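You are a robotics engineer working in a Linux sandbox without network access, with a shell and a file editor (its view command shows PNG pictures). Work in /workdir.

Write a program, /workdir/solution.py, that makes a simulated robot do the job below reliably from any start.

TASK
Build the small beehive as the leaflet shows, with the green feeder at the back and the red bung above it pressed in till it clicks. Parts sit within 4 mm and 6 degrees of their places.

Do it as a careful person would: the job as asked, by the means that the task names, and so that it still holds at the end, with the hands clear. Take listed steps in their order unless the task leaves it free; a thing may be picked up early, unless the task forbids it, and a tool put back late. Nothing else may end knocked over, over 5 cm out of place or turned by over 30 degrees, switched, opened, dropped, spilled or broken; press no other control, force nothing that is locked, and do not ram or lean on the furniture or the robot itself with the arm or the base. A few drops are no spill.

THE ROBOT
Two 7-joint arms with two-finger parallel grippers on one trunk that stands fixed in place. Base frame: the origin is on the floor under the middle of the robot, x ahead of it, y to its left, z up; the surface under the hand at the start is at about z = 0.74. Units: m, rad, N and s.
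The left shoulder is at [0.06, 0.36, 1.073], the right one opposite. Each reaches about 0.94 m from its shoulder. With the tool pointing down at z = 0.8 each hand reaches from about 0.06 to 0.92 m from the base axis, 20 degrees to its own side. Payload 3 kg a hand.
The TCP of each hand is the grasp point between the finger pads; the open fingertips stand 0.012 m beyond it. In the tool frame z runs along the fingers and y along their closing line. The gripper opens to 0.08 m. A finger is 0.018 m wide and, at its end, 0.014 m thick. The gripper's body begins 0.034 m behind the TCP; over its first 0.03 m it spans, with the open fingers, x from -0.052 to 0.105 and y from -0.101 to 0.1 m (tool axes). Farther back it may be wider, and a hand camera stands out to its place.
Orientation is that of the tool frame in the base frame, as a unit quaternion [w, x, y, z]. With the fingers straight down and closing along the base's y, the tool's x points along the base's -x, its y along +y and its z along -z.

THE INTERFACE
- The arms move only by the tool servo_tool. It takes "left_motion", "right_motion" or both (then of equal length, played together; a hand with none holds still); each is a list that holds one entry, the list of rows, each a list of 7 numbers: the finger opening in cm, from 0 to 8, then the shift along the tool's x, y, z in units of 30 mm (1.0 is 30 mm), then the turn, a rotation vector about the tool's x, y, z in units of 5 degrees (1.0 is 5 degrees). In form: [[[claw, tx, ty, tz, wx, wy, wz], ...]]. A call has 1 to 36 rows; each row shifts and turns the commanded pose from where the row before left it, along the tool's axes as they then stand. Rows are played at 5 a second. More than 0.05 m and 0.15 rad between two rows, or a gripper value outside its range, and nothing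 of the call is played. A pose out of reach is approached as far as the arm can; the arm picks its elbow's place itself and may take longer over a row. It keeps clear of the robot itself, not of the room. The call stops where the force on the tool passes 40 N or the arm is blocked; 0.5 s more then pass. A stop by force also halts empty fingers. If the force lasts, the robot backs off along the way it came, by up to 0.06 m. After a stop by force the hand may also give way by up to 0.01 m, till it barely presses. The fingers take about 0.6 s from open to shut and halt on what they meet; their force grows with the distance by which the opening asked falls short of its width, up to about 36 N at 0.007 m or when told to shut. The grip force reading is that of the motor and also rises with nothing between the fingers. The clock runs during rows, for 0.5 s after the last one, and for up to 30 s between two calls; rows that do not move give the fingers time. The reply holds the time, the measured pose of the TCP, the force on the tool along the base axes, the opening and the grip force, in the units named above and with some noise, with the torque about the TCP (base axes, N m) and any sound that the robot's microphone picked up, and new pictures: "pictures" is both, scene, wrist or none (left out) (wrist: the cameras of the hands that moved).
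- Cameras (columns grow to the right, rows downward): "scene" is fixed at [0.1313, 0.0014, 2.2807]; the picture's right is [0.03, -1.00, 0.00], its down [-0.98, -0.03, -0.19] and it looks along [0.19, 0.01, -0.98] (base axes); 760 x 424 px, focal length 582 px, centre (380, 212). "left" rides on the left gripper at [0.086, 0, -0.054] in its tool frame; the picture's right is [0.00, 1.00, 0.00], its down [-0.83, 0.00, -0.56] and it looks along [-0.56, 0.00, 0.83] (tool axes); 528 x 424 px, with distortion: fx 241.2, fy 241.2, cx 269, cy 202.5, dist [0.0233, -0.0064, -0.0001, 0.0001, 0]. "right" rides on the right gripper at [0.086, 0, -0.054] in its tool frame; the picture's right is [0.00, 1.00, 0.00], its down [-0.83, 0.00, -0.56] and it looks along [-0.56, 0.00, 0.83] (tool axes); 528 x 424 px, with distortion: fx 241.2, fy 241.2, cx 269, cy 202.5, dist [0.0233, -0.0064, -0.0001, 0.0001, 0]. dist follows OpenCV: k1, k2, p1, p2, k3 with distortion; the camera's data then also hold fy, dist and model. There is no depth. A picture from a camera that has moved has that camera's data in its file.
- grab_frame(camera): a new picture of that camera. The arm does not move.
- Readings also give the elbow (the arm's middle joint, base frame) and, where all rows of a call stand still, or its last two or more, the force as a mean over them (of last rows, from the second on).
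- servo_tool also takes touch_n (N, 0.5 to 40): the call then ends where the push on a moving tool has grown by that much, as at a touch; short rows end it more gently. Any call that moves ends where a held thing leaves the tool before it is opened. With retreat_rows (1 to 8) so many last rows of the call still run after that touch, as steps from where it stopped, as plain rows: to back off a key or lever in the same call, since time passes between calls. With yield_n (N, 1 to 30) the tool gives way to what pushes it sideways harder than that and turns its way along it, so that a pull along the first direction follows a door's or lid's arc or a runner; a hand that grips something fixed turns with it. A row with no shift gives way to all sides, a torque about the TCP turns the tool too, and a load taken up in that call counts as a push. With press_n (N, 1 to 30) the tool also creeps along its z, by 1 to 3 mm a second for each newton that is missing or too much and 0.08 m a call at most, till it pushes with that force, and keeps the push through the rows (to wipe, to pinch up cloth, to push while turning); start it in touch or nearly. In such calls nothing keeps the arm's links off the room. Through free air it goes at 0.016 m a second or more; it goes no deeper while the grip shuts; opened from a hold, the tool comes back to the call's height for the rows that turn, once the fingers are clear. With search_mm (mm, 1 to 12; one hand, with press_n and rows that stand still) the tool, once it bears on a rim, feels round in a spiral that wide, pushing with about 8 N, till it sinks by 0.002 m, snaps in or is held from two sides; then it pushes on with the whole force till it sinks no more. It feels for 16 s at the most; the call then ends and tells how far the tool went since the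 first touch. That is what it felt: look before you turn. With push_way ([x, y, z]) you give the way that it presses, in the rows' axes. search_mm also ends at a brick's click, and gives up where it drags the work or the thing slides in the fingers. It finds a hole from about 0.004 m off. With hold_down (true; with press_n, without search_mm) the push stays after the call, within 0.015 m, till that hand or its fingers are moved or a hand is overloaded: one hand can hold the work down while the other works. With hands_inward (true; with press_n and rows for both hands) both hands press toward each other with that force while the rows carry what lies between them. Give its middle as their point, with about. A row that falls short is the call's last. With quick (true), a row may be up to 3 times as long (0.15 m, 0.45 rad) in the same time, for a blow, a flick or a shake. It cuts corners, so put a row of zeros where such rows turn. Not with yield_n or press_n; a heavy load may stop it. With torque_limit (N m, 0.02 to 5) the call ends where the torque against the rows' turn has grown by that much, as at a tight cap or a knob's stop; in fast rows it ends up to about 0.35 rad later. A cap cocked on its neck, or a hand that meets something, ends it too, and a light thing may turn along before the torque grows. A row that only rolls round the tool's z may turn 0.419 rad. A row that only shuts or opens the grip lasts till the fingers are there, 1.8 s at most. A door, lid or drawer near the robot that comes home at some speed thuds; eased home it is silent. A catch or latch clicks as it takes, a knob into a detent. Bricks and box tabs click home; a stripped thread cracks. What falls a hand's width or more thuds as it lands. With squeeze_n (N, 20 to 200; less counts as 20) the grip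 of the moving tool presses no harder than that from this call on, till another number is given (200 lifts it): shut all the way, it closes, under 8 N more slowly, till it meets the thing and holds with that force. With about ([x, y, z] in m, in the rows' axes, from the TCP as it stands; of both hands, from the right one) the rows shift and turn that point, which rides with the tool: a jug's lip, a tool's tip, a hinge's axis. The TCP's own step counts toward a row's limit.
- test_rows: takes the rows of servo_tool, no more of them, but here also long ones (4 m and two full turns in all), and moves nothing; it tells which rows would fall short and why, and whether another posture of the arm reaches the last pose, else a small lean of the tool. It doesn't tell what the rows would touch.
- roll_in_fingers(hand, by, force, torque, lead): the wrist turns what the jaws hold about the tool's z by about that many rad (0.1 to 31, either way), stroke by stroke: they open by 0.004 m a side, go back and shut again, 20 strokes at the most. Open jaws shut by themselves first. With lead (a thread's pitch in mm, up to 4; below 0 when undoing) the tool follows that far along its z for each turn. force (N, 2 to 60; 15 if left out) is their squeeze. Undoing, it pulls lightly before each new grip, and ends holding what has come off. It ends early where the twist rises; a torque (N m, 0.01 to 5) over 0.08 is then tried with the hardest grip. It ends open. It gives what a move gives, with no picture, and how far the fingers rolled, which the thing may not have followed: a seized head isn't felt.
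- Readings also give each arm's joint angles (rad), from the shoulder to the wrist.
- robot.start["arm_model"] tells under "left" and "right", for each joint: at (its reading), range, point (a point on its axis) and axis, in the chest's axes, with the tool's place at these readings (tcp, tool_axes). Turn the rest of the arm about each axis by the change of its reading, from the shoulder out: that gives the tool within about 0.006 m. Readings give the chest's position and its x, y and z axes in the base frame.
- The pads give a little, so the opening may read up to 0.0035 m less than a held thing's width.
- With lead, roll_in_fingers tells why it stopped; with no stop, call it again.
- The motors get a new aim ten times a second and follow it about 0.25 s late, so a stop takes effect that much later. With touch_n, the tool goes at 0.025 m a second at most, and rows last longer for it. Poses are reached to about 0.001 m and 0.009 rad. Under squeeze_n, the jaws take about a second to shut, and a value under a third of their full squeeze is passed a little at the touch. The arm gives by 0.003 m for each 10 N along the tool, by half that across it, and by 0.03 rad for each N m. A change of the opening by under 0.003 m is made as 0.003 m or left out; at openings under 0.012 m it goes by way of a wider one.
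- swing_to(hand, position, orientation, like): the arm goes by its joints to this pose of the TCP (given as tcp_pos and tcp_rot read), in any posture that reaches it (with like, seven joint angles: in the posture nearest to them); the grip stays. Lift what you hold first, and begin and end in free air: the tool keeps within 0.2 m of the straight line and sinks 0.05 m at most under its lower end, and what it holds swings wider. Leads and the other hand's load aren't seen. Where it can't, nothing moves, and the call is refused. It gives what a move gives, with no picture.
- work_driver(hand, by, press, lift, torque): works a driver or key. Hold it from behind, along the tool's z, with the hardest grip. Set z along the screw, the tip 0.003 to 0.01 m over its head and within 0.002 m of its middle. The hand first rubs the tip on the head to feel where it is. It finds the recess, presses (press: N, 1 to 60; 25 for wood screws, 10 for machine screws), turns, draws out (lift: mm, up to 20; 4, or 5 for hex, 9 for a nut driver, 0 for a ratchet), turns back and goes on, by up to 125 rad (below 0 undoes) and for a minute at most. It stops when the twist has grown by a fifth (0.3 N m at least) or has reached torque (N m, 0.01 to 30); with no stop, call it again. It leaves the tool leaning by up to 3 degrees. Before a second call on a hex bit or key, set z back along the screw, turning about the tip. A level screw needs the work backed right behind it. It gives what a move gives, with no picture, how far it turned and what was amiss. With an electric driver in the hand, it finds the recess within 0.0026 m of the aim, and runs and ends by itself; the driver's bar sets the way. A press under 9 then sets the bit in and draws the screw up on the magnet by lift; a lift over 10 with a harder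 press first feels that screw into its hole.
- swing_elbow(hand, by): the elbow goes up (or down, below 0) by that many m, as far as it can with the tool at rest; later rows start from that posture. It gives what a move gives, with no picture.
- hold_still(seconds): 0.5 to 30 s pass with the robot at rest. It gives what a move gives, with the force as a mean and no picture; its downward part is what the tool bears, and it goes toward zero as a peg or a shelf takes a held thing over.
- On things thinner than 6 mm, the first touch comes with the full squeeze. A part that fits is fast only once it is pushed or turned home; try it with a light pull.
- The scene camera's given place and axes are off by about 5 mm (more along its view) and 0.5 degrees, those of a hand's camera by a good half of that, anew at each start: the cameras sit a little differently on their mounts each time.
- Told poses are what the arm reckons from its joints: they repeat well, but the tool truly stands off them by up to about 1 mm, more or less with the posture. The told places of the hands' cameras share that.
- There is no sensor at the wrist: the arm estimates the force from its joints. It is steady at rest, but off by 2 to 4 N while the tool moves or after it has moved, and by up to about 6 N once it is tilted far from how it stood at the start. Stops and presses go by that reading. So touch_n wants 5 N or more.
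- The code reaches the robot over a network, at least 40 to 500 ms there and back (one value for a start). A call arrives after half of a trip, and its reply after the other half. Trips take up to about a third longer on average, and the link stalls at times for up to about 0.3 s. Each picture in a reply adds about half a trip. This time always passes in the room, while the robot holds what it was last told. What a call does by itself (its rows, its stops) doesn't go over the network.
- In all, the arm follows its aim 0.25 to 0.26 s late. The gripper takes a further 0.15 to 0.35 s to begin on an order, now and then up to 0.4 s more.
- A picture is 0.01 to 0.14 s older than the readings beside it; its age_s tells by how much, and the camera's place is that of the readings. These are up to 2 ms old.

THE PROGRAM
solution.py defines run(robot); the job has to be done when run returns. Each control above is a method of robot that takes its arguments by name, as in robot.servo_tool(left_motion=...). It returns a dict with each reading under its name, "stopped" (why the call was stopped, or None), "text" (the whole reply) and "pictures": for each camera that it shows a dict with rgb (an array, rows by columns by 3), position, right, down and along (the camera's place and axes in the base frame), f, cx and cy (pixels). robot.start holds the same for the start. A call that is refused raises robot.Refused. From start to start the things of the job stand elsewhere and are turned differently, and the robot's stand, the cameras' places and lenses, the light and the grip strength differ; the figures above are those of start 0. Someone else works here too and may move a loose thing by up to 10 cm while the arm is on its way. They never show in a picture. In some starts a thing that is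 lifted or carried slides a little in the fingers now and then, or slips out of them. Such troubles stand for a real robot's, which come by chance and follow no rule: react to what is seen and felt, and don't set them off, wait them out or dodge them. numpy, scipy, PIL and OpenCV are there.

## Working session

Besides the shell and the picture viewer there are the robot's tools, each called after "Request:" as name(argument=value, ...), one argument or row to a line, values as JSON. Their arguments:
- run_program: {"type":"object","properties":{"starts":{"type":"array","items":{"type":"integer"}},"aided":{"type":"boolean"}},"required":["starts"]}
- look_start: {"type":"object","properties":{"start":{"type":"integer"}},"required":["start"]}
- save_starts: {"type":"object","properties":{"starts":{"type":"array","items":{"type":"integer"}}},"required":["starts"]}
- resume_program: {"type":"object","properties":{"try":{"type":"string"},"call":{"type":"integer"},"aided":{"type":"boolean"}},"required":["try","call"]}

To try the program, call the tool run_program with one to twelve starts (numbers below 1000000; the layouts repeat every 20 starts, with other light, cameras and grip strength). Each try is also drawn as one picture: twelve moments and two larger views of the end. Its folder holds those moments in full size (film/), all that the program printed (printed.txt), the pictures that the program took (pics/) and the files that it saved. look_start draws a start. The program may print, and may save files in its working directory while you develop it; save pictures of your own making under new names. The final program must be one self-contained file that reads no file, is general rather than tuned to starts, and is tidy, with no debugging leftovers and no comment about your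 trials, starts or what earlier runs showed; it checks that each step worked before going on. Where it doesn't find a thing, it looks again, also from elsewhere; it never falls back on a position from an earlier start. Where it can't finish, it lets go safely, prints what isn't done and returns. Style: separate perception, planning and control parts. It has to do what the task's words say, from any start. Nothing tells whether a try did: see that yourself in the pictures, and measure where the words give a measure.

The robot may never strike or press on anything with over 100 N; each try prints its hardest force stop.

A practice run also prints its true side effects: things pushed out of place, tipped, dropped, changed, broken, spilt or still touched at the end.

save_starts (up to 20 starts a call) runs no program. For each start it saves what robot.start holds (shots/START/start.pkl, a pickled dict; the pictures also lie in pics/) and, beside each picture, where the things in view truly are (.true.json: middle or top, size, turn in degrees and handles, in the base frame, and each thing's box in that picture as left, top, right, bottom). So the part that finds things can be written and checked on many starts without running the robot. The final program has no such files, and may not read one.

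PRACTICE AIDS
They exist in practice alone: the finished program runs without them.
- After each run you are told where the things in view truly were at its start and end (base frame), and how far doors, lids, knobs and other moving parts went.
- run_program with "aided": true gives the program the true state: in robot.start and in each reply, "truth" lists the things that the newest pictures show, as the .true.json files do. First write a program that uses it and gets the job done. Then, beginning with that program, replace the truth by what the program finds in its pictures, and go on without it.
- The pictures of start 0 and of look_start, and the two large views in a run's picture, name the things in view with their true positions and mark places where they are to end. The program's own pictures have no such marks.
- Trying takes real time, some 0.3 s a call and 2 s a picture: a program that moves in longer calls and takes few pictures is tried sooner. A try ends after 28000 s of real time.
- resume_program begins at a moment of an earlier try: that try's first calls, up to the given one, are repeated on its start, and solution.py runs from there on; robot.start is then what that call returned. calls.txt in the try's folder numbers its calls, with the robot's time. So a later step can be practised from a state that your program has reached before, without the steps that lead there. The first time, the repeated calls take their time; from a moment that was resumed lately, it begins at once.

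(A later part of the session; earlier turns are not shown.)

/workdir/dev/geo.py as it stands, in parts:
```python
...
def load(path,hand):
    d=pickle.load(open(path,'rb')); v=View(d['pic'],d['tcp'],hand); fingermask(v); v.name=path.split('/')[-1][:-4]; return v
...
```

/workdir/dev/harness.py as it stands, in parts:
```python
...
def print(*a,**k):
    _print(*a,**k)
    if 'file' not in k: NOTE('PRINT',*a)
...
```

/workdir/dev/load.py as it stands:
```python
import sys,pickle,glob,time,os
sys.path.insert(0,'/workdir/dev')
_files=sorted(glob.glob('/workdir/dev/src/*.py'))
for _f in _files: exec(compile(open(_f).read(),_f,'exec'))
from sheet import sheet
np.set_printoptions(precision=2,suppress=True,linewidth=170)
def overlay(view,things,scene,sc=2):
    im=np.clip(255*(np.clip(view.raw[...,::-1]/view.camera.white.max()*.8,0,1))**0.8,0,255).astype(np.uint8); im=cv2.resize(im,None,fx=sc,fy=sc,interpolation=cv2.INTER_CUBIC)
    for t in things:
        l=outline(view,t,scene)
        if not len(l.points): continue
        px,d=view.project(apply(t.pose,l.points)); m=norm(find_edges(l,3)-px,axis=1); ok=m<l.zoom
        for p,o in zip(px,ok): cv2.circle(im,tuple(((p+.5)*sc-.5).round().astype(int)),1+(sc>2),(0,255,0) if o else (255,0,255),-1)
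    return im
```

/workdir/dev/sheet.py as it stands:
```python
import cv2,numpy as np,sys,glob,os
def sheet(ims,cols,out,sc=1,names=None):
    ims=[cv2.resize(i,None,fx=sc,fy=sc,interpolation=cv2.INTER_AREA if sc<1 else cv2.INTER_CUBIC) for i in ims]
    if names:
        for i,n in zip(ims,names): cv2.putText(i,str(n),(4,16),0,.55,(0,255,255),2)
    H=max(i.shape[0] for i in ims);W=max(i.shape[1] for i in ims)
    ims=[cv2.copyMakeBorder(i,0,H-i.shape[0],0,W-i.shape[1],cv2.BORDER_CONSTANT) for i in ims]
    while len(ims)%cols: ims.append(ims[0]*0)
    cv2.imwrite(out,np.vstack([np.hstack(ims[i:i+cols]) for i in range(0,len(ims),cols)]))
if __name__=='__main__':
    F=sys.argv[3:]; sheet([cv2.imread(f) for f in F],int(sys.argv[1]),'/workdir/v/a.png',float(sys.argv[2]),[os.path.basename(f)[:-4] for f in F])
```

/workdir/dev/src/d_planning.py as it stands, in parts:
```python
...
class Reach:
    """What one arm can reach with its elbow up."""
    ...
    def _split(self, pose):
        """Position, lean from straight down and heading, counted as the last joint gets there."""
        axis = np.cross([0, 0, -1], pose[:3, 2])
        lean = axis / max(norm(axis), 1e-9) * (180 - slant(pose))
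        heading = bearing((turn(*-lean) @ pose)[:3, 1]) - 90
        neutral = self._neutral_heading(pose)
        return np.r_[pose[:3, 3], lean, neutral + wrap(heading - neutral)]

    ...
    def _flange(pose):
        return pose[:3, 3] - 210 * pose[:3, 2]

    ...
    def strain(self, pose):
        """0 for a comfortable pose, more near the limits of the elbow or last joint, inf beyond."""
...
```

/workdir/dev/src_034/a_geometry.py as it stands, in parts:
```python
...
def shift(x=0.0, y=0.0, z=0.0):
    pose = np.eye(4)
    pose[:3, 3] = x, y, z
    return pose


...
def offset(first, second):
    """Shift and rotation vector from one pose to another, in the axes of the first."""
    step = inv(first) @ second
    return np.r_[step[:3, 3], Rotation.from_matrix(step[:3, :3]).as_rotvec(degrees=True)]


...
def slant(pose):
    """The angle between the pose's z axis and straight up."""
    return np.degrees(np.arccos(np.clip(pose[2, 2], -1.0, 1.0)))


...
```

```bash
cd /workdir/dev; cat > t_joints.py <<'E'
import sys; run,lo,hi,h=sys.argv[1:5]
exec(open('/workdir/dev/load.py').read())
st=pickle.load(open('/workdir/shots/0/start.pkl','rb')); R=Reach(h,st); last=None
for k,name,r,held in pickle.load(open('/workdir/runs/%s/hist.pkl'%run,'rb')):
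    if int(lo)<=k<=int(hi) and h+'_tcp_rot' in r:
        w,x,y,z=r[h+'_tcp_rot']; P=shift(*1000*np.array(r[h+'_tcp_pos'])); P[:3,:3]=Rotation.from_quat([x,y,z,w]).as_matrix()
        if last is not None and norm(offset(last,P))<8: continue
        last=P; o=R._flange(P)-R.shoulder; a=o-P[:3,2]*(o@P[:3,2])
        print(k,name[:5],P[:3,3].round(),'lean %.0f hd %.0f'%(180-slant(P),R._split(P)[6]),'str %.0f'%norm(o-88*a/norm(a)),r[h+'_joint angles'],'%.1f'%R.strain(P))
print(st['arm_model'][h]['range'])
E
python t_joints.py 035_start216 330 400 right; python t_joints.py 035_start217 195 216 right; grep -c swing ../runs/034*/log.txt
```

```text
../runs/034_start200/log.txt:0
../runs/034_start201/log.txt:0
../runs/034_start202/log.txt:0
../runs/034_start203/log.txt:0
../runs/034_start204/log.txt:0
../runs/034_start205/log.txt:0
../runs/034_start206/log.txt:0
../runs/034_start208/log.txt:0
../runs/034_start210/log.txt:0
../runs/034_start211/log.txt:0Traceback (most recent call last):
  File "/workdir/dev/t_joints.py", line 4, in <module>
    for k,name,r,held in pickle.load(open('/workdir/runs/%s/hist.pkl'%run,'rb')):
                                     ~~~~^^^^^^^^^^^^^^^^^^^^^^^^^^^^^^^^^^^^^^
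FileNotFoundError: [Errno 2] No such file or directory: '/workdir/runs/<function run at 0x7f95da7a40e0>/hist.pkl'
Traceback (most recent call last):
  File "/workdir/dev/t_joints.py", line 4, in <module>
    for k,name,r,held in pickle.load(open('/workdir/runs/%s/hist.pkl'%run,'rb')):
                                     ~~~~^^^^^^^^^^^^^^^^^^^^^^^^^^^^^^^^^^^^^^
FileNotFoundError: [Errno 2] No such file or directory: '/workdir/runs/<function run at 0x7fb0e29d00e0>/hist.pkl'
```

```bash
cd /workdir/dev; sed -i 's/import sys; run,lo/import sys; rn,lo/; s/%run,/%rn,/' t_joints.py; python t_joints.py 035_start216 230 400 right; python t_joints.py 035_start217 195 216 right
```

```text
230 servo [ 350. -580. 1080.] lean 0 hd 0 str 351 [0.127, -0.757, -0.684, 2.585, -0.476, 1.23, -0.237] 0.0
249 servo [ 519.  -91. 1114.] lean 47 hd 55 str 534 [0.878, 0.127, -0.639, 1.894, 0.777, 1.606, -0.892] 0.0
254 servo [ 479.  -45. 1054.] lean 47 hd 56 str 492 [0.932, 0.122, -0.564, 2.053, 0.833, 1.429, -0.932] 0.0
255 servo [ 468.  -32. 1039.] lean 47 hd 56 str 481 [0.948, 0.122, -0.543, 2.093, 0.857, 1.381, -0.948] 0.0
264 servo [ 668.   27. 1006.] lean 12 hd 90 str 623 [0.993, 0.614, -0.6, 1.492, 0.59, 1.086, -1.339] 0.2
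267 servo [668.  26. 916.] lean 11 hd 90 str 613 [0.969, 0.728, -0.548, 1.539, 0.661, 0.953, -1.401] 0.2
268 servo [668.  27. 889.] lean 11 hd 90 str 612 [0.949, 0.766, -0.518, 1.541, 0.679, 0.913, -1.417] 0.2
272 servo [668.  20. 926.] lean 11 hd 90 str 611 [0.958, 0.7, -0.541, 1.553, 0.628, 0.958, -1.393] 0.1
273 servo [668.  19. 941.] lean 11 hd 90 str 612 [0.96, 0.679, -0.546, 1.548, 0.613, 0.979, -1.379] 0.1
274 servo [ 668.   20. 1005.] lean 11 hd 90 str 623 [0.984, 0.614, -0.599, 1.492, 0.569, 1.096, -1.335] 0.1
288 servo [ 349. -580. 1080.] lean 0 hd -0 str 351 [0.258, -0.838, -0.778, 2.573, -0.576, 1.29, -0.143] 0.0
302 servo [ 584. -152. 1103.] lean 12 hd 70 str 503 [1.243, -0.068, -0.892, 2.073, 0.127, 0.984, -0.937] 0.0
328 servo [ 668.   28. 1000.] lean 0 hd -0 str 647 [1.154, 0.789, -0.853, 1.351, 0.597, 1.265, 0.278] 0.3
330 servo [ 499. -188.  939.] lean 0 hd 93 str 391 [1.276, -0.035, -0.906, 2.475, -0.038, 0.688, -1.223] 0.1
331 servo [ 499. -187.  886.] lean 0 hd 93 str 385 [1.292, 0.169, -0.89, 2.489, 0.255, 0.56, -1.433] 0.1
335 servo [ 500. -188.  783.] lean 0 hd 93 str 393 [1.031, 0.476, -0.552, 2.424, 0.679, 0.384, -1.735] 0.1
336 servo [ 499. -189.  759.] lean 1 hd 93 str 395 [0.96, 0.534, -0.464, 2.405, 0.754, 0.328, -1.794] 0.1
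343 servo [ 498. -188.  785.] lean 1 hd 93 str 389 [1.019, 0.463, -0.538, 2.436, 0.67, 0.368, -1.73] 0.1
344 servo [ 499. -189.  940.] lean 1 hd 93 str 389 [1.309, -0.042, -0.939, 2.48, -0.061, 0.679, -1.204] 0.1
345 servo [667.  29. 939.] lean 0 hd 0 str 637 [1.166, 0.862, -0.84, 1.407, 0.66, 1.164, 0.239] 0.3
350 servo [666.  29. 919.] lean 1 hd 0 str 637 [1.164, 0.895, -0.84, 1.408, 0.691, 1.154, 0.227] 0.3
351 servo [666.  29. 908.] lean 0 hd 0 str 635 [1.161, 0.908, -0.827, 1.415, 0.696, 1.129, 0.223] 0.3
355 servo [666.  28. 946.] lean 0 hd -0 str 637 [1.169, 0.852, -0.848, 1.405, 0.656, 1.182, 0.243] 0.3
356 servo [666.  29. 954.] lean 0 hd -0 str 640 [1.171, 0.846, -0.853, 1.395, 0.642, 1.194, 0.251] 0.3
357 servo [ 666.   28. 1026.] lean 0 hd -0 str 653 [1.176, 0.789, -0.911, 1.311, 0.614, 1.332, 0.272] 0.3
360 servo [ 499. -396.  958.] lean 12 hd 45 str 336 [1.058, -0.499, -1.248, 2.627, -0.531, 0.628, -0.538] 0.0
361 servo [ 500. -396.  887.] lean 12 hd 45 str 328 [1.438, -0.365, -1.677, 2.653, -0.508, 0.387, -0.581] 0.0
365 servo [ 496. -399.  782.] lean 12 hd 45 str 338 [2.161, -0.497, -2.503, 2.573, -0.867, 0.126, -0.337] 0.0
366 servo [ 500. -396.  762.] lean 12 hd 45 str 347 [2.281, -0.548, -2.625, 2.531, -0.942, 0.084, -0.264] 0.0
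370 servo [ 499. -396.  786.] lean 12 hd 45 str 339 [2.145, -0.494, -2.473, 2.571, -0.862, 0.141, -0.333] 0.0
371 servo [ 499. -397.  955.] lean 12 hd 45 str 335 [1.054, -0.489, -1.25, 2.632, -0.522, 0.618, -0.548] 0.0
372 servo [735.   0. 956.] lean 12 hd 30 str 638 [2.859, -1.166, -1.874, 1.353, -1.197, 1.194, 0.463] 0.1
373 servo [735.   0. 933.] lean 12 hd 30 str 636 [2.861, -1.19, -1.897, 1.363, -1.218, 1.161, 0.48] 0.1
375 servo [735.  -0. 921.] lean 12 hd 45 str 637 [2.847, -1.236, -1.876, 1.358, -1.216, 1.155, 0.201] 0.1
380 servo [729.  -6. 956.] lean 12 hd 45 str 633 [2.813, -1.187, -1.836, 1.386, -1.182, 1.196, 0.201] 0.1
381 servo [ 728.   -7. 1036.] lean 12 hd 45 str 645 [2.82, -1.103, -1.765, 1.319, -1.108, 1.307, 0.162] 0.1
384 servo [ 729.   -7. 1005.] lean 8 hd 56 str 655 [2.857, -1.333, -1.564, 1.244, -1.375, 1.52, -0.014] 0.0
388 servo [ 708.  -90. 1044.] lean 5 hd 73 str 652 [2.763, -1.244, -1.52, 1.265, -1.302, 1.794, -0.363] 0.0
390 servo [ 748.  -24. 1056.] lean 15 hd 155 str 655 [2.859, -1.265, -1.531, 1.241, -1.508, 1.566, -1.745] 0.2
393 servo [ 653.  -19. 1048.] lean 7 hd 13 str 651 [2.848, -1.189, -1.571, 1.279, -1.119, 1.77, 0.789] 0.1
395 servo [ 665.  -19. 1050.] lean 5 hd 28 str 652 [2.854, -1.19, -1.569, 1.274, -1.169, 1.751, 0.522] 0.1
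397 servo [ 752.    1. 1060.] lean 22 hd 188 str 643 [2.845, -1.255, -1.557, 1.311, -1.567, 1.426, -2.246] 0.2
399 servo [ 750.   -1. 1046.] lean 19 hd 172 str 646 [2.855, -1.285, -1.546, 1.292, -1.562, 1.463, -1.979] 0.2
400 servo [ 729.    8. 1044.] lean 16 hd 138 str 642 [2.857, -1.215, -1.611, 1.319, -1.44, 1.45, -1.358] 0.2
[[-2.86234, 2.86234], [-1.72788, 1.72788], [-2.86234, 2.86234], [0.10472, 3.03687], [-2.86234, 2.86234], [-0.57596, 3.12414], [-3.64774, 2.07694]]
196 servo [ 350. -580. 1079.] lean 0 hd 0 str 351 [0.134, -0.759, -0.688, 2.585, -0.483, 1.232, -0.23] 0.0
199 servo [ 467.  -86. 1091.] lean 51 hd 50 str 289 [1.264, -0.476, -0.733, 2.796, -0.063, -0.134, -0.353] 0.0
204 servo [ 511.  -35. 1036.] lean 50 hd 50 str 343 [2.059, -0.298, -1.473, 2.625, -0.044, -0.29, -0.356] 0.1
205 servo [ 522.  -23. 1022.] lean 50 hd 49 str 357 [2.334, -0.298, -1.723, 2.578, 0.0, -0.323, -0.384] 0.1
214 servo [ 613.  112. 1008.] lean 17 hd 84 str 602 [2.859, -1.274, -1.599, 1.541, -1.264, 1.26, -0.211] 0.6
215 servo [612. 112. 987.] lean 17 hd 84 str 597 [2.852, -1.29, -1.628, 1.566, -1.285, 1.22, -0.204] 0.6
[[-2.86234, 2.86234], [-1.72788, 1.72788], [-2.86234, 2.86234], [0.10472, 3.03687], [-2.86234, 2.86234], [-0.57596, 3.12414], [-3.64774, 2.07694]]
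```

```bash
cd /workdir/dev; cat > t_wind.py <<'E'
import pickle,sys,numpy as np
for run in sys.argv[1:]:
    H=[h for h in pickle.load(open(run+'/hist.pkl','rb')) if 'left_joint angles' in h[2]]; out=[]
    for s in('left','right'):
        Q=np.array([h[2][s+'_joint angles'] for h in H]); E=np.array([h[2][s+'_elbow'] for h in H]); n=np.array([h[0] for h in H]); k=abs(Q[:,0]).argmax()
        out.append('%s q1 %5.2f@%d q3 %5.2f q5 %.2f q6 %5.2f..%.2f q7 %5.2f..%.2f elbow z %.2f'%(s[0],Q[k,0],n[k],Q[abs(Q[:,2]).argmax(),2],abs(Q[:,4]).max(),Q[:,5].min(),Q[:,5].max(),Q[:,6].min(),Q[:,6].max(),E[:,2].min()))
    print(run[-12:],' | '.join(out))
E
python t_wind.py ../runs/034* ../runs/021* ../runs/018*
```

```text
034_start200 l q1  2.63@155 q3 -2.18 q5 0.75 q6  0.19..1.59 q7 -3.06..0.92 elbow z 1.17 | r q1  0.93@261 q3 -0.83 q5 0.71 q6  0.13..1.59 q7 -2.73..1.22 elbow z 1.24
034_start201 l q1  2.64@319 q3 -2.01 q5 0.85 q6  0.29..1.59 q7 -1.68..0.92 elbow z 1.16 | r q1  0.93@268 q3 -0.78 q5 1.06 q6  0.22..1.58 q7 -1.79..0.93 elbow z 1.22
034_start202 l q1  1.13@226 q3 -0.67 q5 0.51 q6  0.05..1.59 q7 -2.91..0.92 elbow z 1.19 | r q1  1.03@336 q3 -0.89 q5 1.33 q6  0.01..1.59 q7 -1.85..0.93 elbow z 1.20
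034_start203 l q1 -1.29@137 q3  1.68 q5 0.84 q6  0.26..1.59 q7 -2.75..1.14 elbow z 1.26 | r q1  0.88@333 q3 -0.79 q5 0.71 q6  0.03..1.59 q7 -1.70..0.92 elbow z 1.28
034_start204 l q1  2.29@364 q3 -1.99 q5 1.72 q6  0.10..1.59 q7 -2.69..1.57 elbow z 1.18 | r q1  2.80@327 q3 -1.95 q5 0.90 q6  0.41..1.81 q7 -2.28..1.22 elbow z 1.15
034_start205 l q1  1.46@216 q3 -1.23 q5 0.80 q6  0.34..1.59 q7 -2.86..0.93 elbow z 1.17 | r q1  1.48@331 q3 -1.28 q5 1.46 q6  0.29..1.59 q7 -2.43..0.93 elbow z 1.21
034_start206 l q1  0.84@336 q3 -0.64 q5 0.44 q6  0.38..1.59 q7 -2.68..0.93 elbow z 1.24 | r q1  1.06@316 q3 -0.88 q5 0.68 q6  0.11..1.59 q7 -1.70..0.93 elbow z 1.27
034_start208 l q1  1.23@250 q3 -0.94 q5 0.63 q6  0.04..1.59 q7 -2.48..0.92 elbow z 1.21 | r q1  1.10@59 q3 -0.78 q5 0.52 q6  0.35..1.59 q7 -1.74..0.93 elbow z 1.24
034_start210 l q1  0.82@231 q3  0.41 q5 0.39 q6  0.22..1.59 q7 -2.92..0.92 elbow z 1.23 | r q1  1.18@273 q3 -0.72 q5 0.52 q6  0.01..1.59 q7 -2.46..1.11 elbow z 1.22
034_start211 l q1  1.18@301 q3 -0.69 q5 0.48 q6  0.17..1.59 q7 -1.69..0.92 elbow z 1.32 | r q1  1.86@333 q3 -1.49 q5 0.78 q6  0.08..1.59 q7 -2.48..0.98 elbow z 1.27
021_start100 l q1  2.55@108 q3 -2.54 q5 0.82 q6  0.18..1.59 q7 -3.05..0.92 elbow z 1.17 | r q1  1.31@332 q3 -1.02 q5 0.63 q6  0.15..1.59 q7 -1.74..0.93 elbow z 1.23
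021_start107 l q1  0.95@45 q3 -0.63 q5 0.65 q6  0.10..1.59 q7 -2.58..0.93 elbow z 1.24 | r q1  0.83@265 q3 -0.72 q5 0.52 q6  0.05..1.59 q7 -1.69..0.93 elbow z 1.30
021_start109 l q1  0.84@218 q3  0.42 q5 0.39 q6  0.29..1.59 q7 -2.78..0.93 elbow z 1.18 | r q1  1.61@231 q3 -1.31 q5 0.70 q6  0.15..1.59 q7 -2.74..1.19 elbow z 1.20
021_start113 l q1 -0.76@293 q3 -0.77 q5 1.67 q6  0.23..1.59 q7 -2.81..1.25 elbow z 1.21 | r q1  2.00@366 q3 -1.69 q5 2.02 q6  0.18..1.58 q7 -2.34..1.12 elbow z 1.16
021_start114 l q1  1.05@212 q3 -0.54 q5 0.61 q6 -0.02..1.59 q7 -2.98..0.92 elbow z 1.17 | r q1  1.15@291 q3 -0.76 q5 0.56 q6  0.17..1.59 q7 -2.27..0.93 elbow z 1.21
021_start115 l q1  0.85@299 q3 -0.49 q5 0.38 q6  0.09..1.60 q7 -1.69..0.93 elbow z 1.16 | r q1  1.54@223 q3 -1.22 q5 1.01 q6  0.27..1.59 q7 -2.71..0.93 elbow z 1.24
021_start116 l q1  0.67@199 q3 -0.54 q5 0.38 q6  0.37..1.59 q7 -1.70..0.93 elbow z 1.22 | r q1  0.95@335 q3 -0.87 q5 1.37 q6  0.24..1.59 q7 -2.01..0.93 elbow z 1.24
021_start119 l q1  1.42@248 q3 -0.82 q5 0.51 q6  0.33..1.59 q7 -2.81..0.92 elbow z 1.23 | r q1  1.10@229 q3 -0.78 q5 0.58 q6  0.11..1.59 q7 -2.75..1.26 elbow z 1.24
s/018_start0 l q1  2.62@154 q3 -2.23 q5 0.83 q6  0.20..1.59 q7 -3.07..0.92 elbow z 1.17 | r q1  1.24@348 q3 -0.86 q5 0.77 q6  0.15..1.59 q7 -2.20..1.00 elbow z 1.23
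s/018_start1 l q1  2.64@340 q3 -2.01 q5 0.85 q6  0.27..1.58 q7 -1.69..0.92 elbow z 1.16 | r q1  0.71@229 q3 -0.54 q5 0.75 q6  0.21..1.59 q7 -2.75..1.19 elbow z 1.22
/018_start10 l q1  0.81@227 q3  0.43 q5 0.39 q6  0.23..1.59 q7 -2.90..0.92 elbow z 1.23 | r q1  1.36@337 q3 -0.83 q5 0.64 q6  0.02..1.59 q7 -1.74..0.93 elbow z 1.22
/018_start11 l q1  0.76@300 q3  0.56 q5 0.43 q6  0.18..1.59 q7 -1.65..0.92 elbow z 1.33 | r q1  1.17@340 q3 -0.70 q5 0.50 q6  0.07..1.59 q7 -2.33..1.06 elbow z 1.27
/018_start12 l q1  1.81@386 q3 -2.54 q5 1.44 q6  0.10..1.59 q7 -2.96..1.68 elbow z 1.16 | r q1  0.83@319 q3 -0.68 q5 0.47 q6  0.13..1.59 q7 -1.86..0.93 elbow z 1.20
/018_start17 l q1  2.34@305 q3 -1.94 q5 1.69 q6  0.05..1.59 q7 -1.94..1.93 elbow z 1.20 | r q1  0.86@283 q3 -0.57 q5 0.50 q6  0.09..1.59 q7 -2.21..0.93 elbow z 1.23
s/018_start2 l q1  0.66@253 q3 -0.56 q5 0.39 q6  0.06..1.59 q7 -2.79..1.20 elbow z 1.19 | r q1  1.52@361 q3 -0.98 q5 1.54 q6  0.20..1.59 q7 -1.95..0.94 elbow z 1.19
s/018_start3 l q1  1.61@378 q3 -1.15 q5 0.91 q6  0.25..1.62 q7 -2.94..1.22 elbow z 1.22 | r q1  1.29@347 q3 -0.90 q5 0.89 q6  0.04..1.59 q7 -1.72..0.93 elbow z 1.27
s/018_start4 l q1  1.19@247 q3 -0.47 q5 0.38 q6  0.13..1.59 q7 -2.44..0.93 elbow z 1.17 | r q1  0.61@284 q3 -0.49 q5 0.65 q6  0.40..1.59 q7 -1.70..0.93 elbow z 1.34
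s/018_start5 l q1  1.48@224 q3 -1.14 q5 0.77 q6  0.35..1.59 q7 -2.86..0.93 elbow z 1.17 | r q1  1.39@329 q3 -0.85 q5 1.45 q6  0.29..1.59 q7 -2.41..0.93 elbow z 1.21
s/018_start6 l q1 -0.58@236 q3  0.55 q5 0.38 q6  0.39..1.59 q7 -2.73..1.09 elbow z 1.24 | r q1  1.04@336 q3 -0.86 q5 0.67 q6  0.11..1.59 q7 -1.70..0.93 elbow z 1.27
s/018_start8 l q1  1.08@315 q3 -0.63 q5 0.43 q6  0.04..1.59 q7 -2.67..1.20 elbow z 1.21 | r q1  1.30@395 q3 -0.82 q5 0.62 q6  0.35..1.58 q7 -1.75..0.94 elbow z 1.26
```

```bash
cd /workdir/dev; ls; wc -l src/*.py; cat sol_harness.py; cat build.sh; ls ../runs | tail -30
```

```text
X.pkl
__pycache__
build.sh
col.pkl
colstat.py
ctl0.py
dims.py
dump.py
exp0.py
fallen.py
faults.py
geo.py
grade.py
harness.py
layouts.py
lib0.py
load.py
margins.py
mkstate.py
models.py
mont.py
ov.py
plan
refit.py
resid.py
resume_bung.py
resume_part.py
seq.py
sheet.py
slips.py
slips2.py
sol_harness.py
src
src_015
src_018
src_020
src_034
t_all.py
t_bung.py
t_cage.py
t_col.py
t_dbg.py
t_dbg2.py
t_ent.py
t_gaps.py
t_held.py
t_hist.py
t_hole.py
t_inhand.py
t_joints.py
t_leaf.py
t_moved.py
t_nom.py
t_out.py
t_own.py
t_pad.py
t_plan.py
t_press.py
t_random.py
t_refind.py
t_shoved.py
t_survey.py
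t_table.py
t_tip.py
t_view.py
t_wind.py
truth.py
variant
zoom.py
  222 src/a_geometry.py
  121 src/b_shapes.py
  704 src/c_perception.py
  413 src/d_planning.py
  132 src/e_control.py
  464 src/f_job.py
 2056 total
exec(compile(open('/workdir/dev/harness.py').read(),'/workdir/dev/harness.py','exec'))
#!/bin/bash
# concatenates the sources into the self-contained solution.py
cat /workdir/dev/src/*.py | grep -v 'NOTE(' > /workdir/solution.py
python -m py_compile /workdir/solution.py && wc -l /workdir/solution.py && awk 'length>100' /workdir/solution.py | wc -l
022_start116
023_start116
024_start116
025_start13
026_start13
027_start5
028_start6
029_start14
030_start18
031_start16
032_start16
033_start16
034_start200
034_start201
034_start202
034_start203
034_start204
034_start205
034_start206
034_start208
034_start210
034_start211
035_start207
035_start209
035_start212
035_start213
035_start214
035_start215
035_start216
035_start217
```

```bash
cd /workdir/dev; cat src/e_control.py
```

```text
# ==========================================================================================
# Control
# ==========================================================================================

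class Trouble(Exception):
    """A step did not work; the message says what was seen or felt."""


class OutOfReach(Trouble):
    """An arm stopped short of its goal without touching anything."""


class Arm:
    """One arm. It keeps track of the pose it was last told, since rows start from there."""

    ROWS_PER_CALL = 36
    BEDDING, HARDEST = 25, 36  # Pressing forces in N, after a click and before one.

    def __init__(self, robot, side):
        self.robot, self.side = robot, side
        self.reading = robot.start
        self.reach = Reach(side, robot.start)
        self.camera = Camera()
        self.aim, self.opening = self.pose, 80.0
        self.clicked = False
        self.held, self.grip = None, None

    @property
    def pose(self):
        w, x, y, z = self.reading[self.side + "_tcp_rot"]
        pose = shift(*1000 * np.array(self.reading[self.side + "_tcp_pos"]))
        pose[:3, :3] = Rotation.from_quat([x, y, z, w]).as_matrix()
        return pose

    @property
    def width(self):
        return 1000 * self.reading[self.side + "_gripper_width"]

    @property
    def force_down(self):
        return self.reading[self.side + "_contact_force"][2]

    @property
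    def hand(self):
        return Thing("hand", hand_shape(round(self.width)), self.pose)

    @property
    def middle(self):
        """The middle of the hand's casing."""
        return apply(self.pose, np.array([0, 0, -70]))

    def hold(self, part, grip):
        """Notes that the hand holds the part, as it is now believed to lie, by such a grip."""
        self.held = part
        self.grip = Grip(grip.cost, inv(part.pose) @ self.pose, grip.width, grip.opening)

    def move(self, goal, stride=40.0, **options):
        """Goes to the goal in a straight line; returns why it was stopped, or None."""
        poses = [self.aim, *self.reach.line(self.aim, goal, stride)]
        stop = self._play(poses + [poses[-1]], **options)
        drift = offset(self.aim, self.pose)
        self.aim = self.aim @ motion(drift * (1.0 if norm(drift[:3]) > 1.8 else 0.4))
        return stop

    def feel(self, goal, force=9):
        """Goes slowly toward the goal; returns True if it touched something on the way."""
        return bool(self.move(goal, stride=5, touch_n=force))

    def press_home(self):
        """Presses down in small steps past a click, till the part is bedded; True if it clicked."""
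        self.clicked, rest = False, self.force_down
        for _ in range(22):
            stop = self._play([self.aim, *[raised(self.aim, -2.0)] * 3])
            if stop or self.force_down - rest > (self.BEDDING if self.clicked else self.HARDEST):
                break
        return self.clicked

    def set_fingers(self, opening):
        """Opens or closes the fingers and waits till they are at rest."""
        self.opening = opening
        self._play([self.aim] * 2)
        for _ in range(3):
            width = self.width
            self._play([self.aim] * 2)
            if abs(self.width - width) < 1:
                break

    @property
    def wound_up(self):
        """Whether the shoulder's two turning joints have drifted toward their limits."""
        joints = self.reading[self.side + "_joint angles"]
        return max(abs(joints[0]), abs(joints[2])) > 1.7

    def unwind(self):
        """Swings to the same pose with the elbow up; this needs free air all round."""
        swing = np.radians(bearing(self.pose[:3, 3] - self.reach.shoulder))
        with suppress(self.robot.Refused):
            self.reading = self.robot.swing_to(
                hand=self.side, position=self.reading[self.side + "_tcp_pos"],
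                orientation=self.reading[self.side + "_tcp_rot"],
                like=[swing, -0.4, 0, 2.5, 0, 1, swing])
            self.aim = self.pose

    def _play(self, poses, **options):
        units = np.repeat([30.0, 5.0], 3)
        for first in range(0, len(poses) - 1, self.ROWS_PER_CALL):
            batch = poses[first:first + self.ROWS_PER_CALL + 1]
            rows = [[self.opening / 10, *(offset(a, b) / units).tolist()]
                    for a, b in zip(batch, batch[1:])]
            try:
                self.reading = self.robot.servo_tool(
                    **{self.side + "_motion": [rows]}, pictures="none", **options)
            except self.robot.Refused as refusal:
                raise Trouble(f"a move of the {self.side} arm was refused ({refusal})") from None
            self.clicked |= bool(re.search("heard: .*(snap|click)", self.reading["text"]))
            fell_short = "out of reach" in self.reading["text"]
            self.aim = self.pose if self.reading["stopped"] or fell_short else batch[-1]
            self._follow_held()
            if fell_short:
                raise OutOfReach(f"the {self.side} arm could not reach its goal")
            if self.reading["stopped"]:
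                return self.reading["stopped"]
        return None

    def _follow_held(self):
        if part := self.held:
            part.pose = self.pose @ inv(self.grip.pose)
            if self.width < self.grip.width - 5:
                self.held = None
                raise Trouble(f"the {part.name} slipped out of the fingers")
```

```bash
cd /workdir/dev; cat src/f_job.py
```

```text
# ==========================================================================================
# The job
# ==========================================================================================

class Builder:
    """Looks the table over and builds the hive, checking each part before the next."""

    # Targets (x, y toward the arm's own side), distance, heading and pitch of the first looks.
    SURVEY = (((480, 450), 400, 0, -25), ((560, 380), 400, 70, -25), ((780, 280), 420, 0, -5),
              ((500, 200), 380, -90, -15), ((560, 30), 380, -140, -15), ((420, 150), 340, -45, -30))
    # Turn and pitch of the views round a place, for a first look and for two further ones.
    ROUNDS = ((0, -5), (50, -22), (-50, -12))
    ATTEMPTS = 10

    def __init__(self, robot):
        self.robot, self.world = robot, World()
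        self.arms = {side: Arm(robot, side) for side in ("left", "right")}
        self.planner = Planner({side: arm.reach for side, arm in self.arms.items()}, self.world)
        self.groups, self.parts = kit(self.world.table)
        self.floor, self.stand = self.groups[0][0], self.groups[2][0]
        self.stand_shift = np.zeros(3)

    def build(self):
        self.survey()
        if apply(inv(self.stand.pose), self.floor.middle)[1] > 0:
            # The stand is the same either way round; the comb nearest the hive is to go last.
            self.world.shove(self.stand, self.stand.pose @ turn(z=180))
        for part in self.parts:
            self.persist(part, self.install)
        self.persist(self.stand, self.put_back)

    def persist(self, part, step):
        """Tries the step till it works; after any trouble, frees the hands and looks afresh."""
        for attempt in range(self.ATTEMPTS):
            try:
                if attempt:
                    self.free_hands()
                    self.find(part, variant=(attempt - 1) % len(self.ROUNDS))
                return step(part)
            except Trouble as trouble:
                print(f"Trouble: {trouble}.")
        raise Trouble(f"gave up on the {part.name}")

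    # ---- Getting about ----

    def other(self, arm):
        return next(other for other in self.arms.values() if other is not arm)

    def go(self, arm, goal):
        """Takes the hand to the goal, once the other arm is out of its way."""
        other = self.other(arm)
        if min(distance_to_segment(other.middle, arm.middle, goal[:3, 3]),
               distance_to_segment(goal[:3, 3], other.reach.shoulder, other.middle)) < 195:
            if not other.held:
                self.park(other)
        self.travel(arm, goal)

    def travel(self, arm, goal):
        """Takes the hand up, across above everything, and down to the goal."""
        carried = [each.held for each in self.arms.values()]
        tops = [thing.heights.max() for thing in self.world.all_but(carried)]
        safe = max(tops, default=self.world.table + LEAFLET_HEIGHT) + 20

        def above(pose):
            lowest = lowest_point(pose, arm.opening) - 10
            if arm.held:
                corners = apply(pose @ inv(arm.grip.pose), arm.held.shape.corners)
                lowest = min(lowest, corners[:, 2].min())
            return raised(pose, max(0.0, safe - lowest))

        stop = (above(arm.aim)[2, 3] > arm.aim[2, 3] + 5 and arm.move(above(arm.aim), stride=10)
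                or arm.move(above(goal))
                or above(goal)[2, 3] > goal[2, 3] and arm.feel(goal))
        if stop:
            raise Trouble(f"the {arm.side} hand met something on its way")

    def park(self, arm):
        parking = tool_pose((350, 580 * arm.reach.sign, self.world.table + 340), 0)
        if norm(arm.pose[:3, 3] - parking[:3, 3]) > 20:
            self.travel(arm, parking)
        if arm.wound_up and not arm.held:
            arm.unwind()

    # ---- Looking ----

    def snap(self, arm):
        picture = self.robot.grab_frame(camera=arm.side)["pictures"][arm.side]
        return View(picture, arm.camera, [arm.hand, self.other(arm).hand])

    def view_from(self, arm, pose):
        """A picture from that pose, or from as near to it as the arm gets."""
        if norm(offset(arm.pose, pose)) > 25:
            with suppress(OutOfReach):
                self.travel(arm, pose)
        return self.snap(arm)

    def view_of(self, arm, target, distance, pitch, heading):
        """A picture of the target from a comfortable pose."""
        other = self.other(arm)
        return self.view_from(arm, self.planner.viewpoint(
            arm.side, target, distance, pitch, heading, (other.reach.shoulder, other.middle)))

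    def side_view(self, arm, thing, distance=400):
        """A picture of the thing, and what stands on it, from that arm's side."""
        target = np.r_[thing.middle[:2], self.world.table + 120]
        return self.view_of(arm, target, distance, 12, -70 * arm.reach.sign)

    def grip_views(self, arm, part):
        """Pictures of a gripped part; the ends of a large one are seen only by the other hand."""
        views = [self.snap(arm)]
        if part.handling.hides:
            views.append(self.side_view(self.other(arm), part, distance=500))
            self.park(self.other(arm))
        return views

    def look_over_table(self, arm, variant):
        """Pictures of the arm's half of the table; each variant takes them from other places."""
        sign, views = arm.reach.sign, []
        for each in (self.other(arm), arm):
            self.park(each)
        for (x, y), distance, heading, pitch in self.SURVEY:
            views.append(self.view_from(arm, viewpoint(
                (x, sign * y, self.world.table + 30), distance + 20 * variant,
                sign * (heading - 25 * variant), pitch)))
        self.park(arm)
        return views

    def look_round(self, arm, place, variant):
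        """Pictures of a place from three sides; each variant takes them from other places."""
        target = np.r_[place[:2], self.world.table + 50]
        self.park(self.other(arm))
        arm.opening = 80
        turned, pitch = self.ROUNDS[variant]
        outward = bearing(target - arm.reach.shoulder) - 45 * arm.reach.sign + turned
        return [self.view_of(arm, target, 360, pitch, outward + by) for by in (-110, 0, 110)]

    def survey(self):
        """Finds all things on the table, looking again from elsewhere if some are missing."""
        for variant in range(3):
            views = []
            for arm in self.arms.values():
                own = self.look_over_table(arm, variant)
                arm.camera.balance(own)
                views += own
            unseen = self.world.discover(self.groups, views)
            needed = [t.name for t in unseen if isinstance(t, Part) or t is self.floor]
            if not needed:
                self.world.things = self.world.all_but(unseen)
                return
        raise Trouble("could not find: " + ", ".join(needed))

    def find(self, thing, variant=0):
        """Looks afresh for a thing and its neighbours: where it was last, then everywhere."""
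        free = [arm for arm in self.arms.values() if not arm.held]
        nearest = min(free, key=lambda arm: norm(arm.reach.shoulder - thing.middle))
        views = self.look_round(nearest, thing.middle, variant)
        if not self.recognise(thing, views, 230):
            views += [view for arm in free for view in self.look_over_table(arm, variant)]
            if not self.recognise(thing, views, 2000):
                raise Trouble(f"the {thing.name} is nowhere to be seen")

    def recognise(self, thing, views, radius):
        """Corrects the places of the thing and of its neighbours; True if it is seen."""
        world = self.world
        carried = [arm.held for arm in self.arms.values()]
        for root in world.things:
            if (not root.carrier and root is not thing and root not in carried
                    and norm(root.middle - thing.middle) < 250):
                world.locate(root, views, None) or world.locate(root, views, 130)
        if thing is self.floor or thing is self.stand:
            return world.locate(thing, views, radius)
        seats = [thing.pose, thing.home, *(pose for pose, _ in thing.rests)]
        seats = [seat for seat in seats if norm((seat - thing.pose)[:2, 3]) < 100]
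        if not world.locate_fallen(thing, views, radius, seats):
            return False
        thing.carrier = next((carrier for pose, carrier in [(thing.home, self.floor), *thing.rests]
                              if norm((pose - thing.pose)[:3, 3]) < 30), None)
        return True

    def gauge_hive(self, arm, tool):
        """Measures the hive with the empty hand, from above that pose of the tool."""
        arm.opening = 80
        for variant in range(3):
            before = self.floor.pose
            self.go(arm, raised(tool, 90))
            if self.world.measure_hive(self.floor, [self.snap(arm)]) >= World.FOUND:
                return
            self.find(self.floor, variant)
            tool = self.floor.pose @ inv(before) @ tool
        raise Trouble("the hive could not be measured")

    # ---- Taking and leaving a part ----

    def hover(self, part, grasp):
        """Takes a close look from above the grasp; True if the part lies as that was planned."""
        arm, planned = self.arms[grasp.side], part.pose
        arm.opening = 80
        if arm.wound_up:
            self.park(arm)
        self.go(arm, raised(part.pose @ grasp.grip.pose, 125))
        if not self.world.locate(part, [self.snap(arm)], 130):
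            part.failed_grips.append((arm.side, grasp.grip))
            raise Trouble(f"the {part.name} is not where it was")
        return norm(offset(planned, part.pose)) < 5

    def approach(self, part):
        """Brings a hand over the part; returns its arm and the grip to take."""
        for _ in range(5):
            grasp = self.choose_grasp(part)
            if self.hover(part, grasp):
                return self.arms[grasp.side], grasp.grip
        raise Trouble(f"the {part.name} was never twice in the same place")

    def seize(self, arm, part, grip, opening):
        """Closes the hovering hand on the part, and checks the grip by feel and by sight."""
        tool = part.pose @ grip.pose
        part.failed_grips.append((arm.side, grip))
        arm.set_fingers(opening)
        if arm.feel(tool @ shift(z=-22)) or arm.feel(tool):
            problem = "the hand met something on its way"
        else:
            arm.set_fingers(0)
            centred = inv(grip.pose)
            centred[[0, 2], 3] = (inv(arm.pose) @ part.pose)[[0, 2], 3]
            part.pose = arm.pose @ centred
            if abs(arm.width - grip.width) > 2.5:
                problem = f"the fingers closed to {arm.width:.0f} mm"
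            elif not self.world.confirms_grip(part, arm.pose, self.grip_views(arm, part)):
                problem = "it is not seen in the fingers as it should be"
            else:
                part.failed_grips.pop()
                return arm.hold(part, grip)
        part.pose = tool @ inv(grip.pose)
        arm.set_fingers(opening)
        arm.move(arm.aim @ shift(z=-40), stride=8)
        raise Trouble(f"could not take the {part.name}: {problem}")

    def let_go(self, arm):
        """Opens the hand and draws it back along the fingers."""
        arm.held = None
        arm.set_fingers(arm.grip.opening)
        arm.move(arm.aim @ shift(z=-40), stride=8)

    def choose_grasp(self, part):
        """Plans how to take the part, first moving things apart if there is no room."""
        for _ in range(5):
            if grasp := self.planner.grasp(part):
                return grasp
            slide = self.planner.room_for(part) or self.planner.way_out(part)
            if not slide:
                break
            if slide.grasp.grip.width:
                self.slide(*slide)
            else:
                self.drag(*slide)
        raise Trouble(f"there is no room to take the {part.name}")

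    def take(self, part):
        """Lifts the part; returns the arm that holds it by a grip fit for seating it."""
        if part.handling.hides:
            grasp = self.choose_grasp(part)
            placing = self.planner.placing(grasp.side, part, grasp.grip)
            self.gauge_hive(self.arms[grasp.side], part.home @ placing.symmetry @ grasp.grip.pose)
        arm, grip = self.approach(part)
        rest = part.pose, part.carrier
        self.seize(arm, part, grip, grip.opening)
        if part.carrier is not self.floor:
            part.rests.append(rest)
        part.carrier = None
        if arm.feel(raised(arm.aim, 25), force=20):
            raise Trouble(f"the {part.name} caught on something")
        for handovers in range(Planner.HANDOVERS, 0, -1):
            if not self.planner.placing(arm.side, part, grip):
                arm, grip = self.hand_over(arm, part, grip, handovers)
        return arm

    def hand_over(self, giver, part, grip, handovers):
        """Passes a part that had fallen over to the other hand; returns that and its grip."""
        taker, plan = self.other(giver), self.planner.handover(giver.side, part, grip, handovers)
        if not plan:
            raise Trouble(f"the {part.name} cannot be passed from hand to hand")
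        self.park(taker)
        self.travel(giver, plan.pose @ giver.grip.pose)
        taker.opening = 80
        taker.move(part.pose @ plan.grasp.grip.pose @ shift(z=-110))
        views = [self.snap(giver), self.snap(taker)]
        if self.world.measure_grip(part, giver.pose, views, turns=range(-30, 31, 3)) < 0.4:
            raise Trouble(f"the {part.name} is not seen in the fingers")
        giver.hold(part, giver.grip)
        self.seize(taker, part, plan.grasp.grip, plan.grasp.grip.width + Planner.HANDOVER_OPENING)
        self.let_go(giver)
        giver.move(giver.aim @ shift(z=-70))
        self.park(giver)
        return taker, plan.grasp.grip

    def free_hands(self):
        """Sets a held part down where it has lain before, or else straight down."""
        for arm in self.arms.values():
            if part := arm.held:
                goal = raised(arm.aim, self.world.table - part.heights.min())
                for tool in (pose @ arm.grip.pose for pose, _ in part.rests):
                    if lean_cost(tool) + arm.reach.column_strain(tool, 130) < np.inf:
                        goal = tool
                        self.go(arm, raised(goal, part.handling.entry + 16))
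                        break
                arm.feel(raised(goal, -1), force=7)
                self.let_go(arm)

    # ---- Making room ----

    def slide(self, part, grasp, step):
        """Grips the part and slides it over the table, unless it lies otherwise than planned."""
        if not self.hover(part, grasp):
            return
        arm, start = self.arms[grasp.side], part.pose
        self.seize(arm, part, grasp.grip, grasp.grip.opening)
        arm.held = None
        try:
            arm.feel(start @ motion(step) @ arm.grip.pose, force=20)
        finally:
            self.world.shove(part, arm.pose @ inv(arm.grip.pose))
            if part is self.stand:
                self.stand_shift += part.pose[:3, 3] - start[:3, 3]
            self.let_go(arm)

    def drag(self, part, grasp, step):
        """Draws the part along under the closed fingertips, and looks how far it followed."""
        arm, tool = self.arms[grasp.side], part.pose @ grasp.grip.pose
        part.drags += 1
        arm.opening = 0
        self.go(arm, raised(tool, 20))
        if arm.feel(raised(tool, -10), force=6) and arm.pose[2, 3] < tool[2, 3] + 4:
            arm.move(raised(arm.aim, -3))
            arm.feel(about(part.pose, motion(step)) @ arm.aim, force=20)
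        arm.move(raised(arm.aim, 40), stride=8)
        self.find(part)

    def put_back(self, stand):
        """Undoes the slides of the frame stand, as far as there is room."""
        for _ in range(3):
            goals = [shift(*-share * self.stand_shift) @ stand.pose
                     for share in (1, 0.85, 0.7, 0.5)]
            slide = next(self.planner.slides(stand, stand.handling.grips, goals), None)
            if norm(self.stand_shift) > 15 and slide:
                self.slide(*slide)
        if norm(self.stand_shift) > 40:
            raise Trouble("the frame stand is not back in its place")

    # ---- Seating a part ----

    def check_hive(self, arm, part, view):
        """Corrects the hive's place while the arm holds the part over it; False if it had moved."""
        if part.handling.hides:
            if not self.world.has_moved(self.floor, self.side_view(self.other(arm), self.floor)):
                return True
        elif self.world.measure_hive(self.floor, [view]) >= World.FOUND:
            return True
        self.find(self.floor)
        return False

    def line_up(self, arm, part, height, turns):
        """Holds the part that far above its seat and measures both; returns how to seat it."""
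        for _ in range(5):
            placing = self.planner.placing(arm.side, part, arm.grip)
            if not placing:
                raise Trouble(f"the {part.name} cannot be seated as it is held")
            goal = raised(part.home @ placing.symmetry, height)
            if norm(goal[:2, 3] - part.pose[:2, 3]) > 15:
                self.go(arm, goal @ arm.grip.pose)
            else:
                arm.feel(goal @ arm.grip.pose)
            view = self.snap(arm)
            if self.world.measure_grip(part, arm.pose, [view], turns=turns) < 0.4:
                raise Trouble(f"the {part.name} is not seen in the fingers")
            arm.hold(part, arm.grip)
            if not self.check_hive(arm, part, view):
                height = part.handling.entry + 16
            elif norm(offset(raised(part.home @ placing.symmetry, height), part.pose)) < 10:
                return self.planner.placing(arm.side, part, arm.grip) or placing
        raise Trouble(f"the {part.name} could not be lined up with its seat")

    def seat(self, arm, part):
        """Lowers the held part into its seat, again and a little aside if it hangs up.

        One that keeps hanging up close above its seat is left there for the chamfers to guide.
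        """
        handling, height, turns = part.handling, part.handling.entry + 16, ()
        for aside in ((0, 0), (0, 0), (1, 0), (-1, 0), (0, 1), (0, -1), None):
            placing = self.line_up(arm, part, height, turns)
            tool = part.home @ shift(*aside or ()) @ placing.symmetry @ arm.grip.pose
            if not arm.feel(raised(tool, handling.snug + 4), force=7):
                arm.feel(raised(tool, placing.short or -1.0), force=7)
            allowed = placing.short + (9 if handling is BUNG else 4.5) if aside else 21
            height = arm.pose[2, 3] - tool[2, 3]
            NOTE("  lowered", part.name, offset(tool, arm.pose), placing.short)
            turns = (4, -4, 8, -8) if part.shape.period else ()
            if height < allowed:
                self.world.measure_grip(part, arm.pose, [self.snap(arm)], turns=turns)
                if part.is_over_home(4, allowed + 1):
                    return
                arm.hold(part, arm.grip)
            height = max(height, handling.snug) + 14
            arm.feel(raised(arm.aim, height - arm.pose[2, 3] + tool[2, 3]), force=20)
        raise Trouble(f"the {part.name} would not go into its seat")

    def inspect(self, arm, part, pose):
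        """Looks from above and from the side how a part lies that should be at this pose."""
        arm.opening = 80
        views = [self.view_from(arm, raised(arm.aim, 80)),
                 self.side_view(self.other(arm), self.floor)]
        part.pose, part.carrier = pose, self.floor
        self.world.measure_hive(self.floor, views)
        if self.world.measure_landed(part, views, [part.pose]) < 0.4:
            raise Trouble(f"the {part.name} is not seen in its place")

    def press(self, part):
        """Presses the part home with the closed fingertips."""
        side, tool = self.planner.pressing(part)
        arm = self.arms[side]
        arm.opening = 0
        self.go(arm, raised(tool, 25))
        clicked = arm.feel(raised(tool, -3), force=6) and arm.press_home()
        arm.move(raised(tool, 40), stride=5)
        self.inspect(arm, part, part.home)
        if not clicked and not part.is_over_home(2, 2):
            raise Trouble(f"the {part.name} did not click")

    def install(self, part):
        """Brings the part from wherever it is into its place."""
        pressed = part.handling is BUNG
        leeway = (5, 11, 6) if pressed else (3, 4)
        if not part.is_over_home(*leeway):
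            arm = self.take(part)
            self.seat(arm, part)
            self.let_go(arm)
            self.inspect(arm, part, raised(part.home, 5 if pressed else 0))
        if pressed and part.is_over_home(*leeway):
            self.press(part)
        if not part.is_over_home(3, 4):
            raise Trouble(f"the {part.name} does not sit in its place")
        part.seated, part.carrier = True, self.floor

    def withdraw(self):
        """Lets go of anything still held and takes both hands clear."""
        for _ in range(3):
            with suppress(Trouble):
                self.free_hands()
                for arm in self.arms.values():
                    self.park(arm)
                return


def run(robot):
    builder = Builder(robot)
    try:
        builder.build()
        print("The hive is built.")
    except Trouble as trouble:
        left = [part.name for part in builder.parts if not part.seated]
        print(f"Stopped: {trouble}. Not done: {', '.join(left) or 'putting the frame stand back'}.")
    finally:
        builder.withdraw()
```

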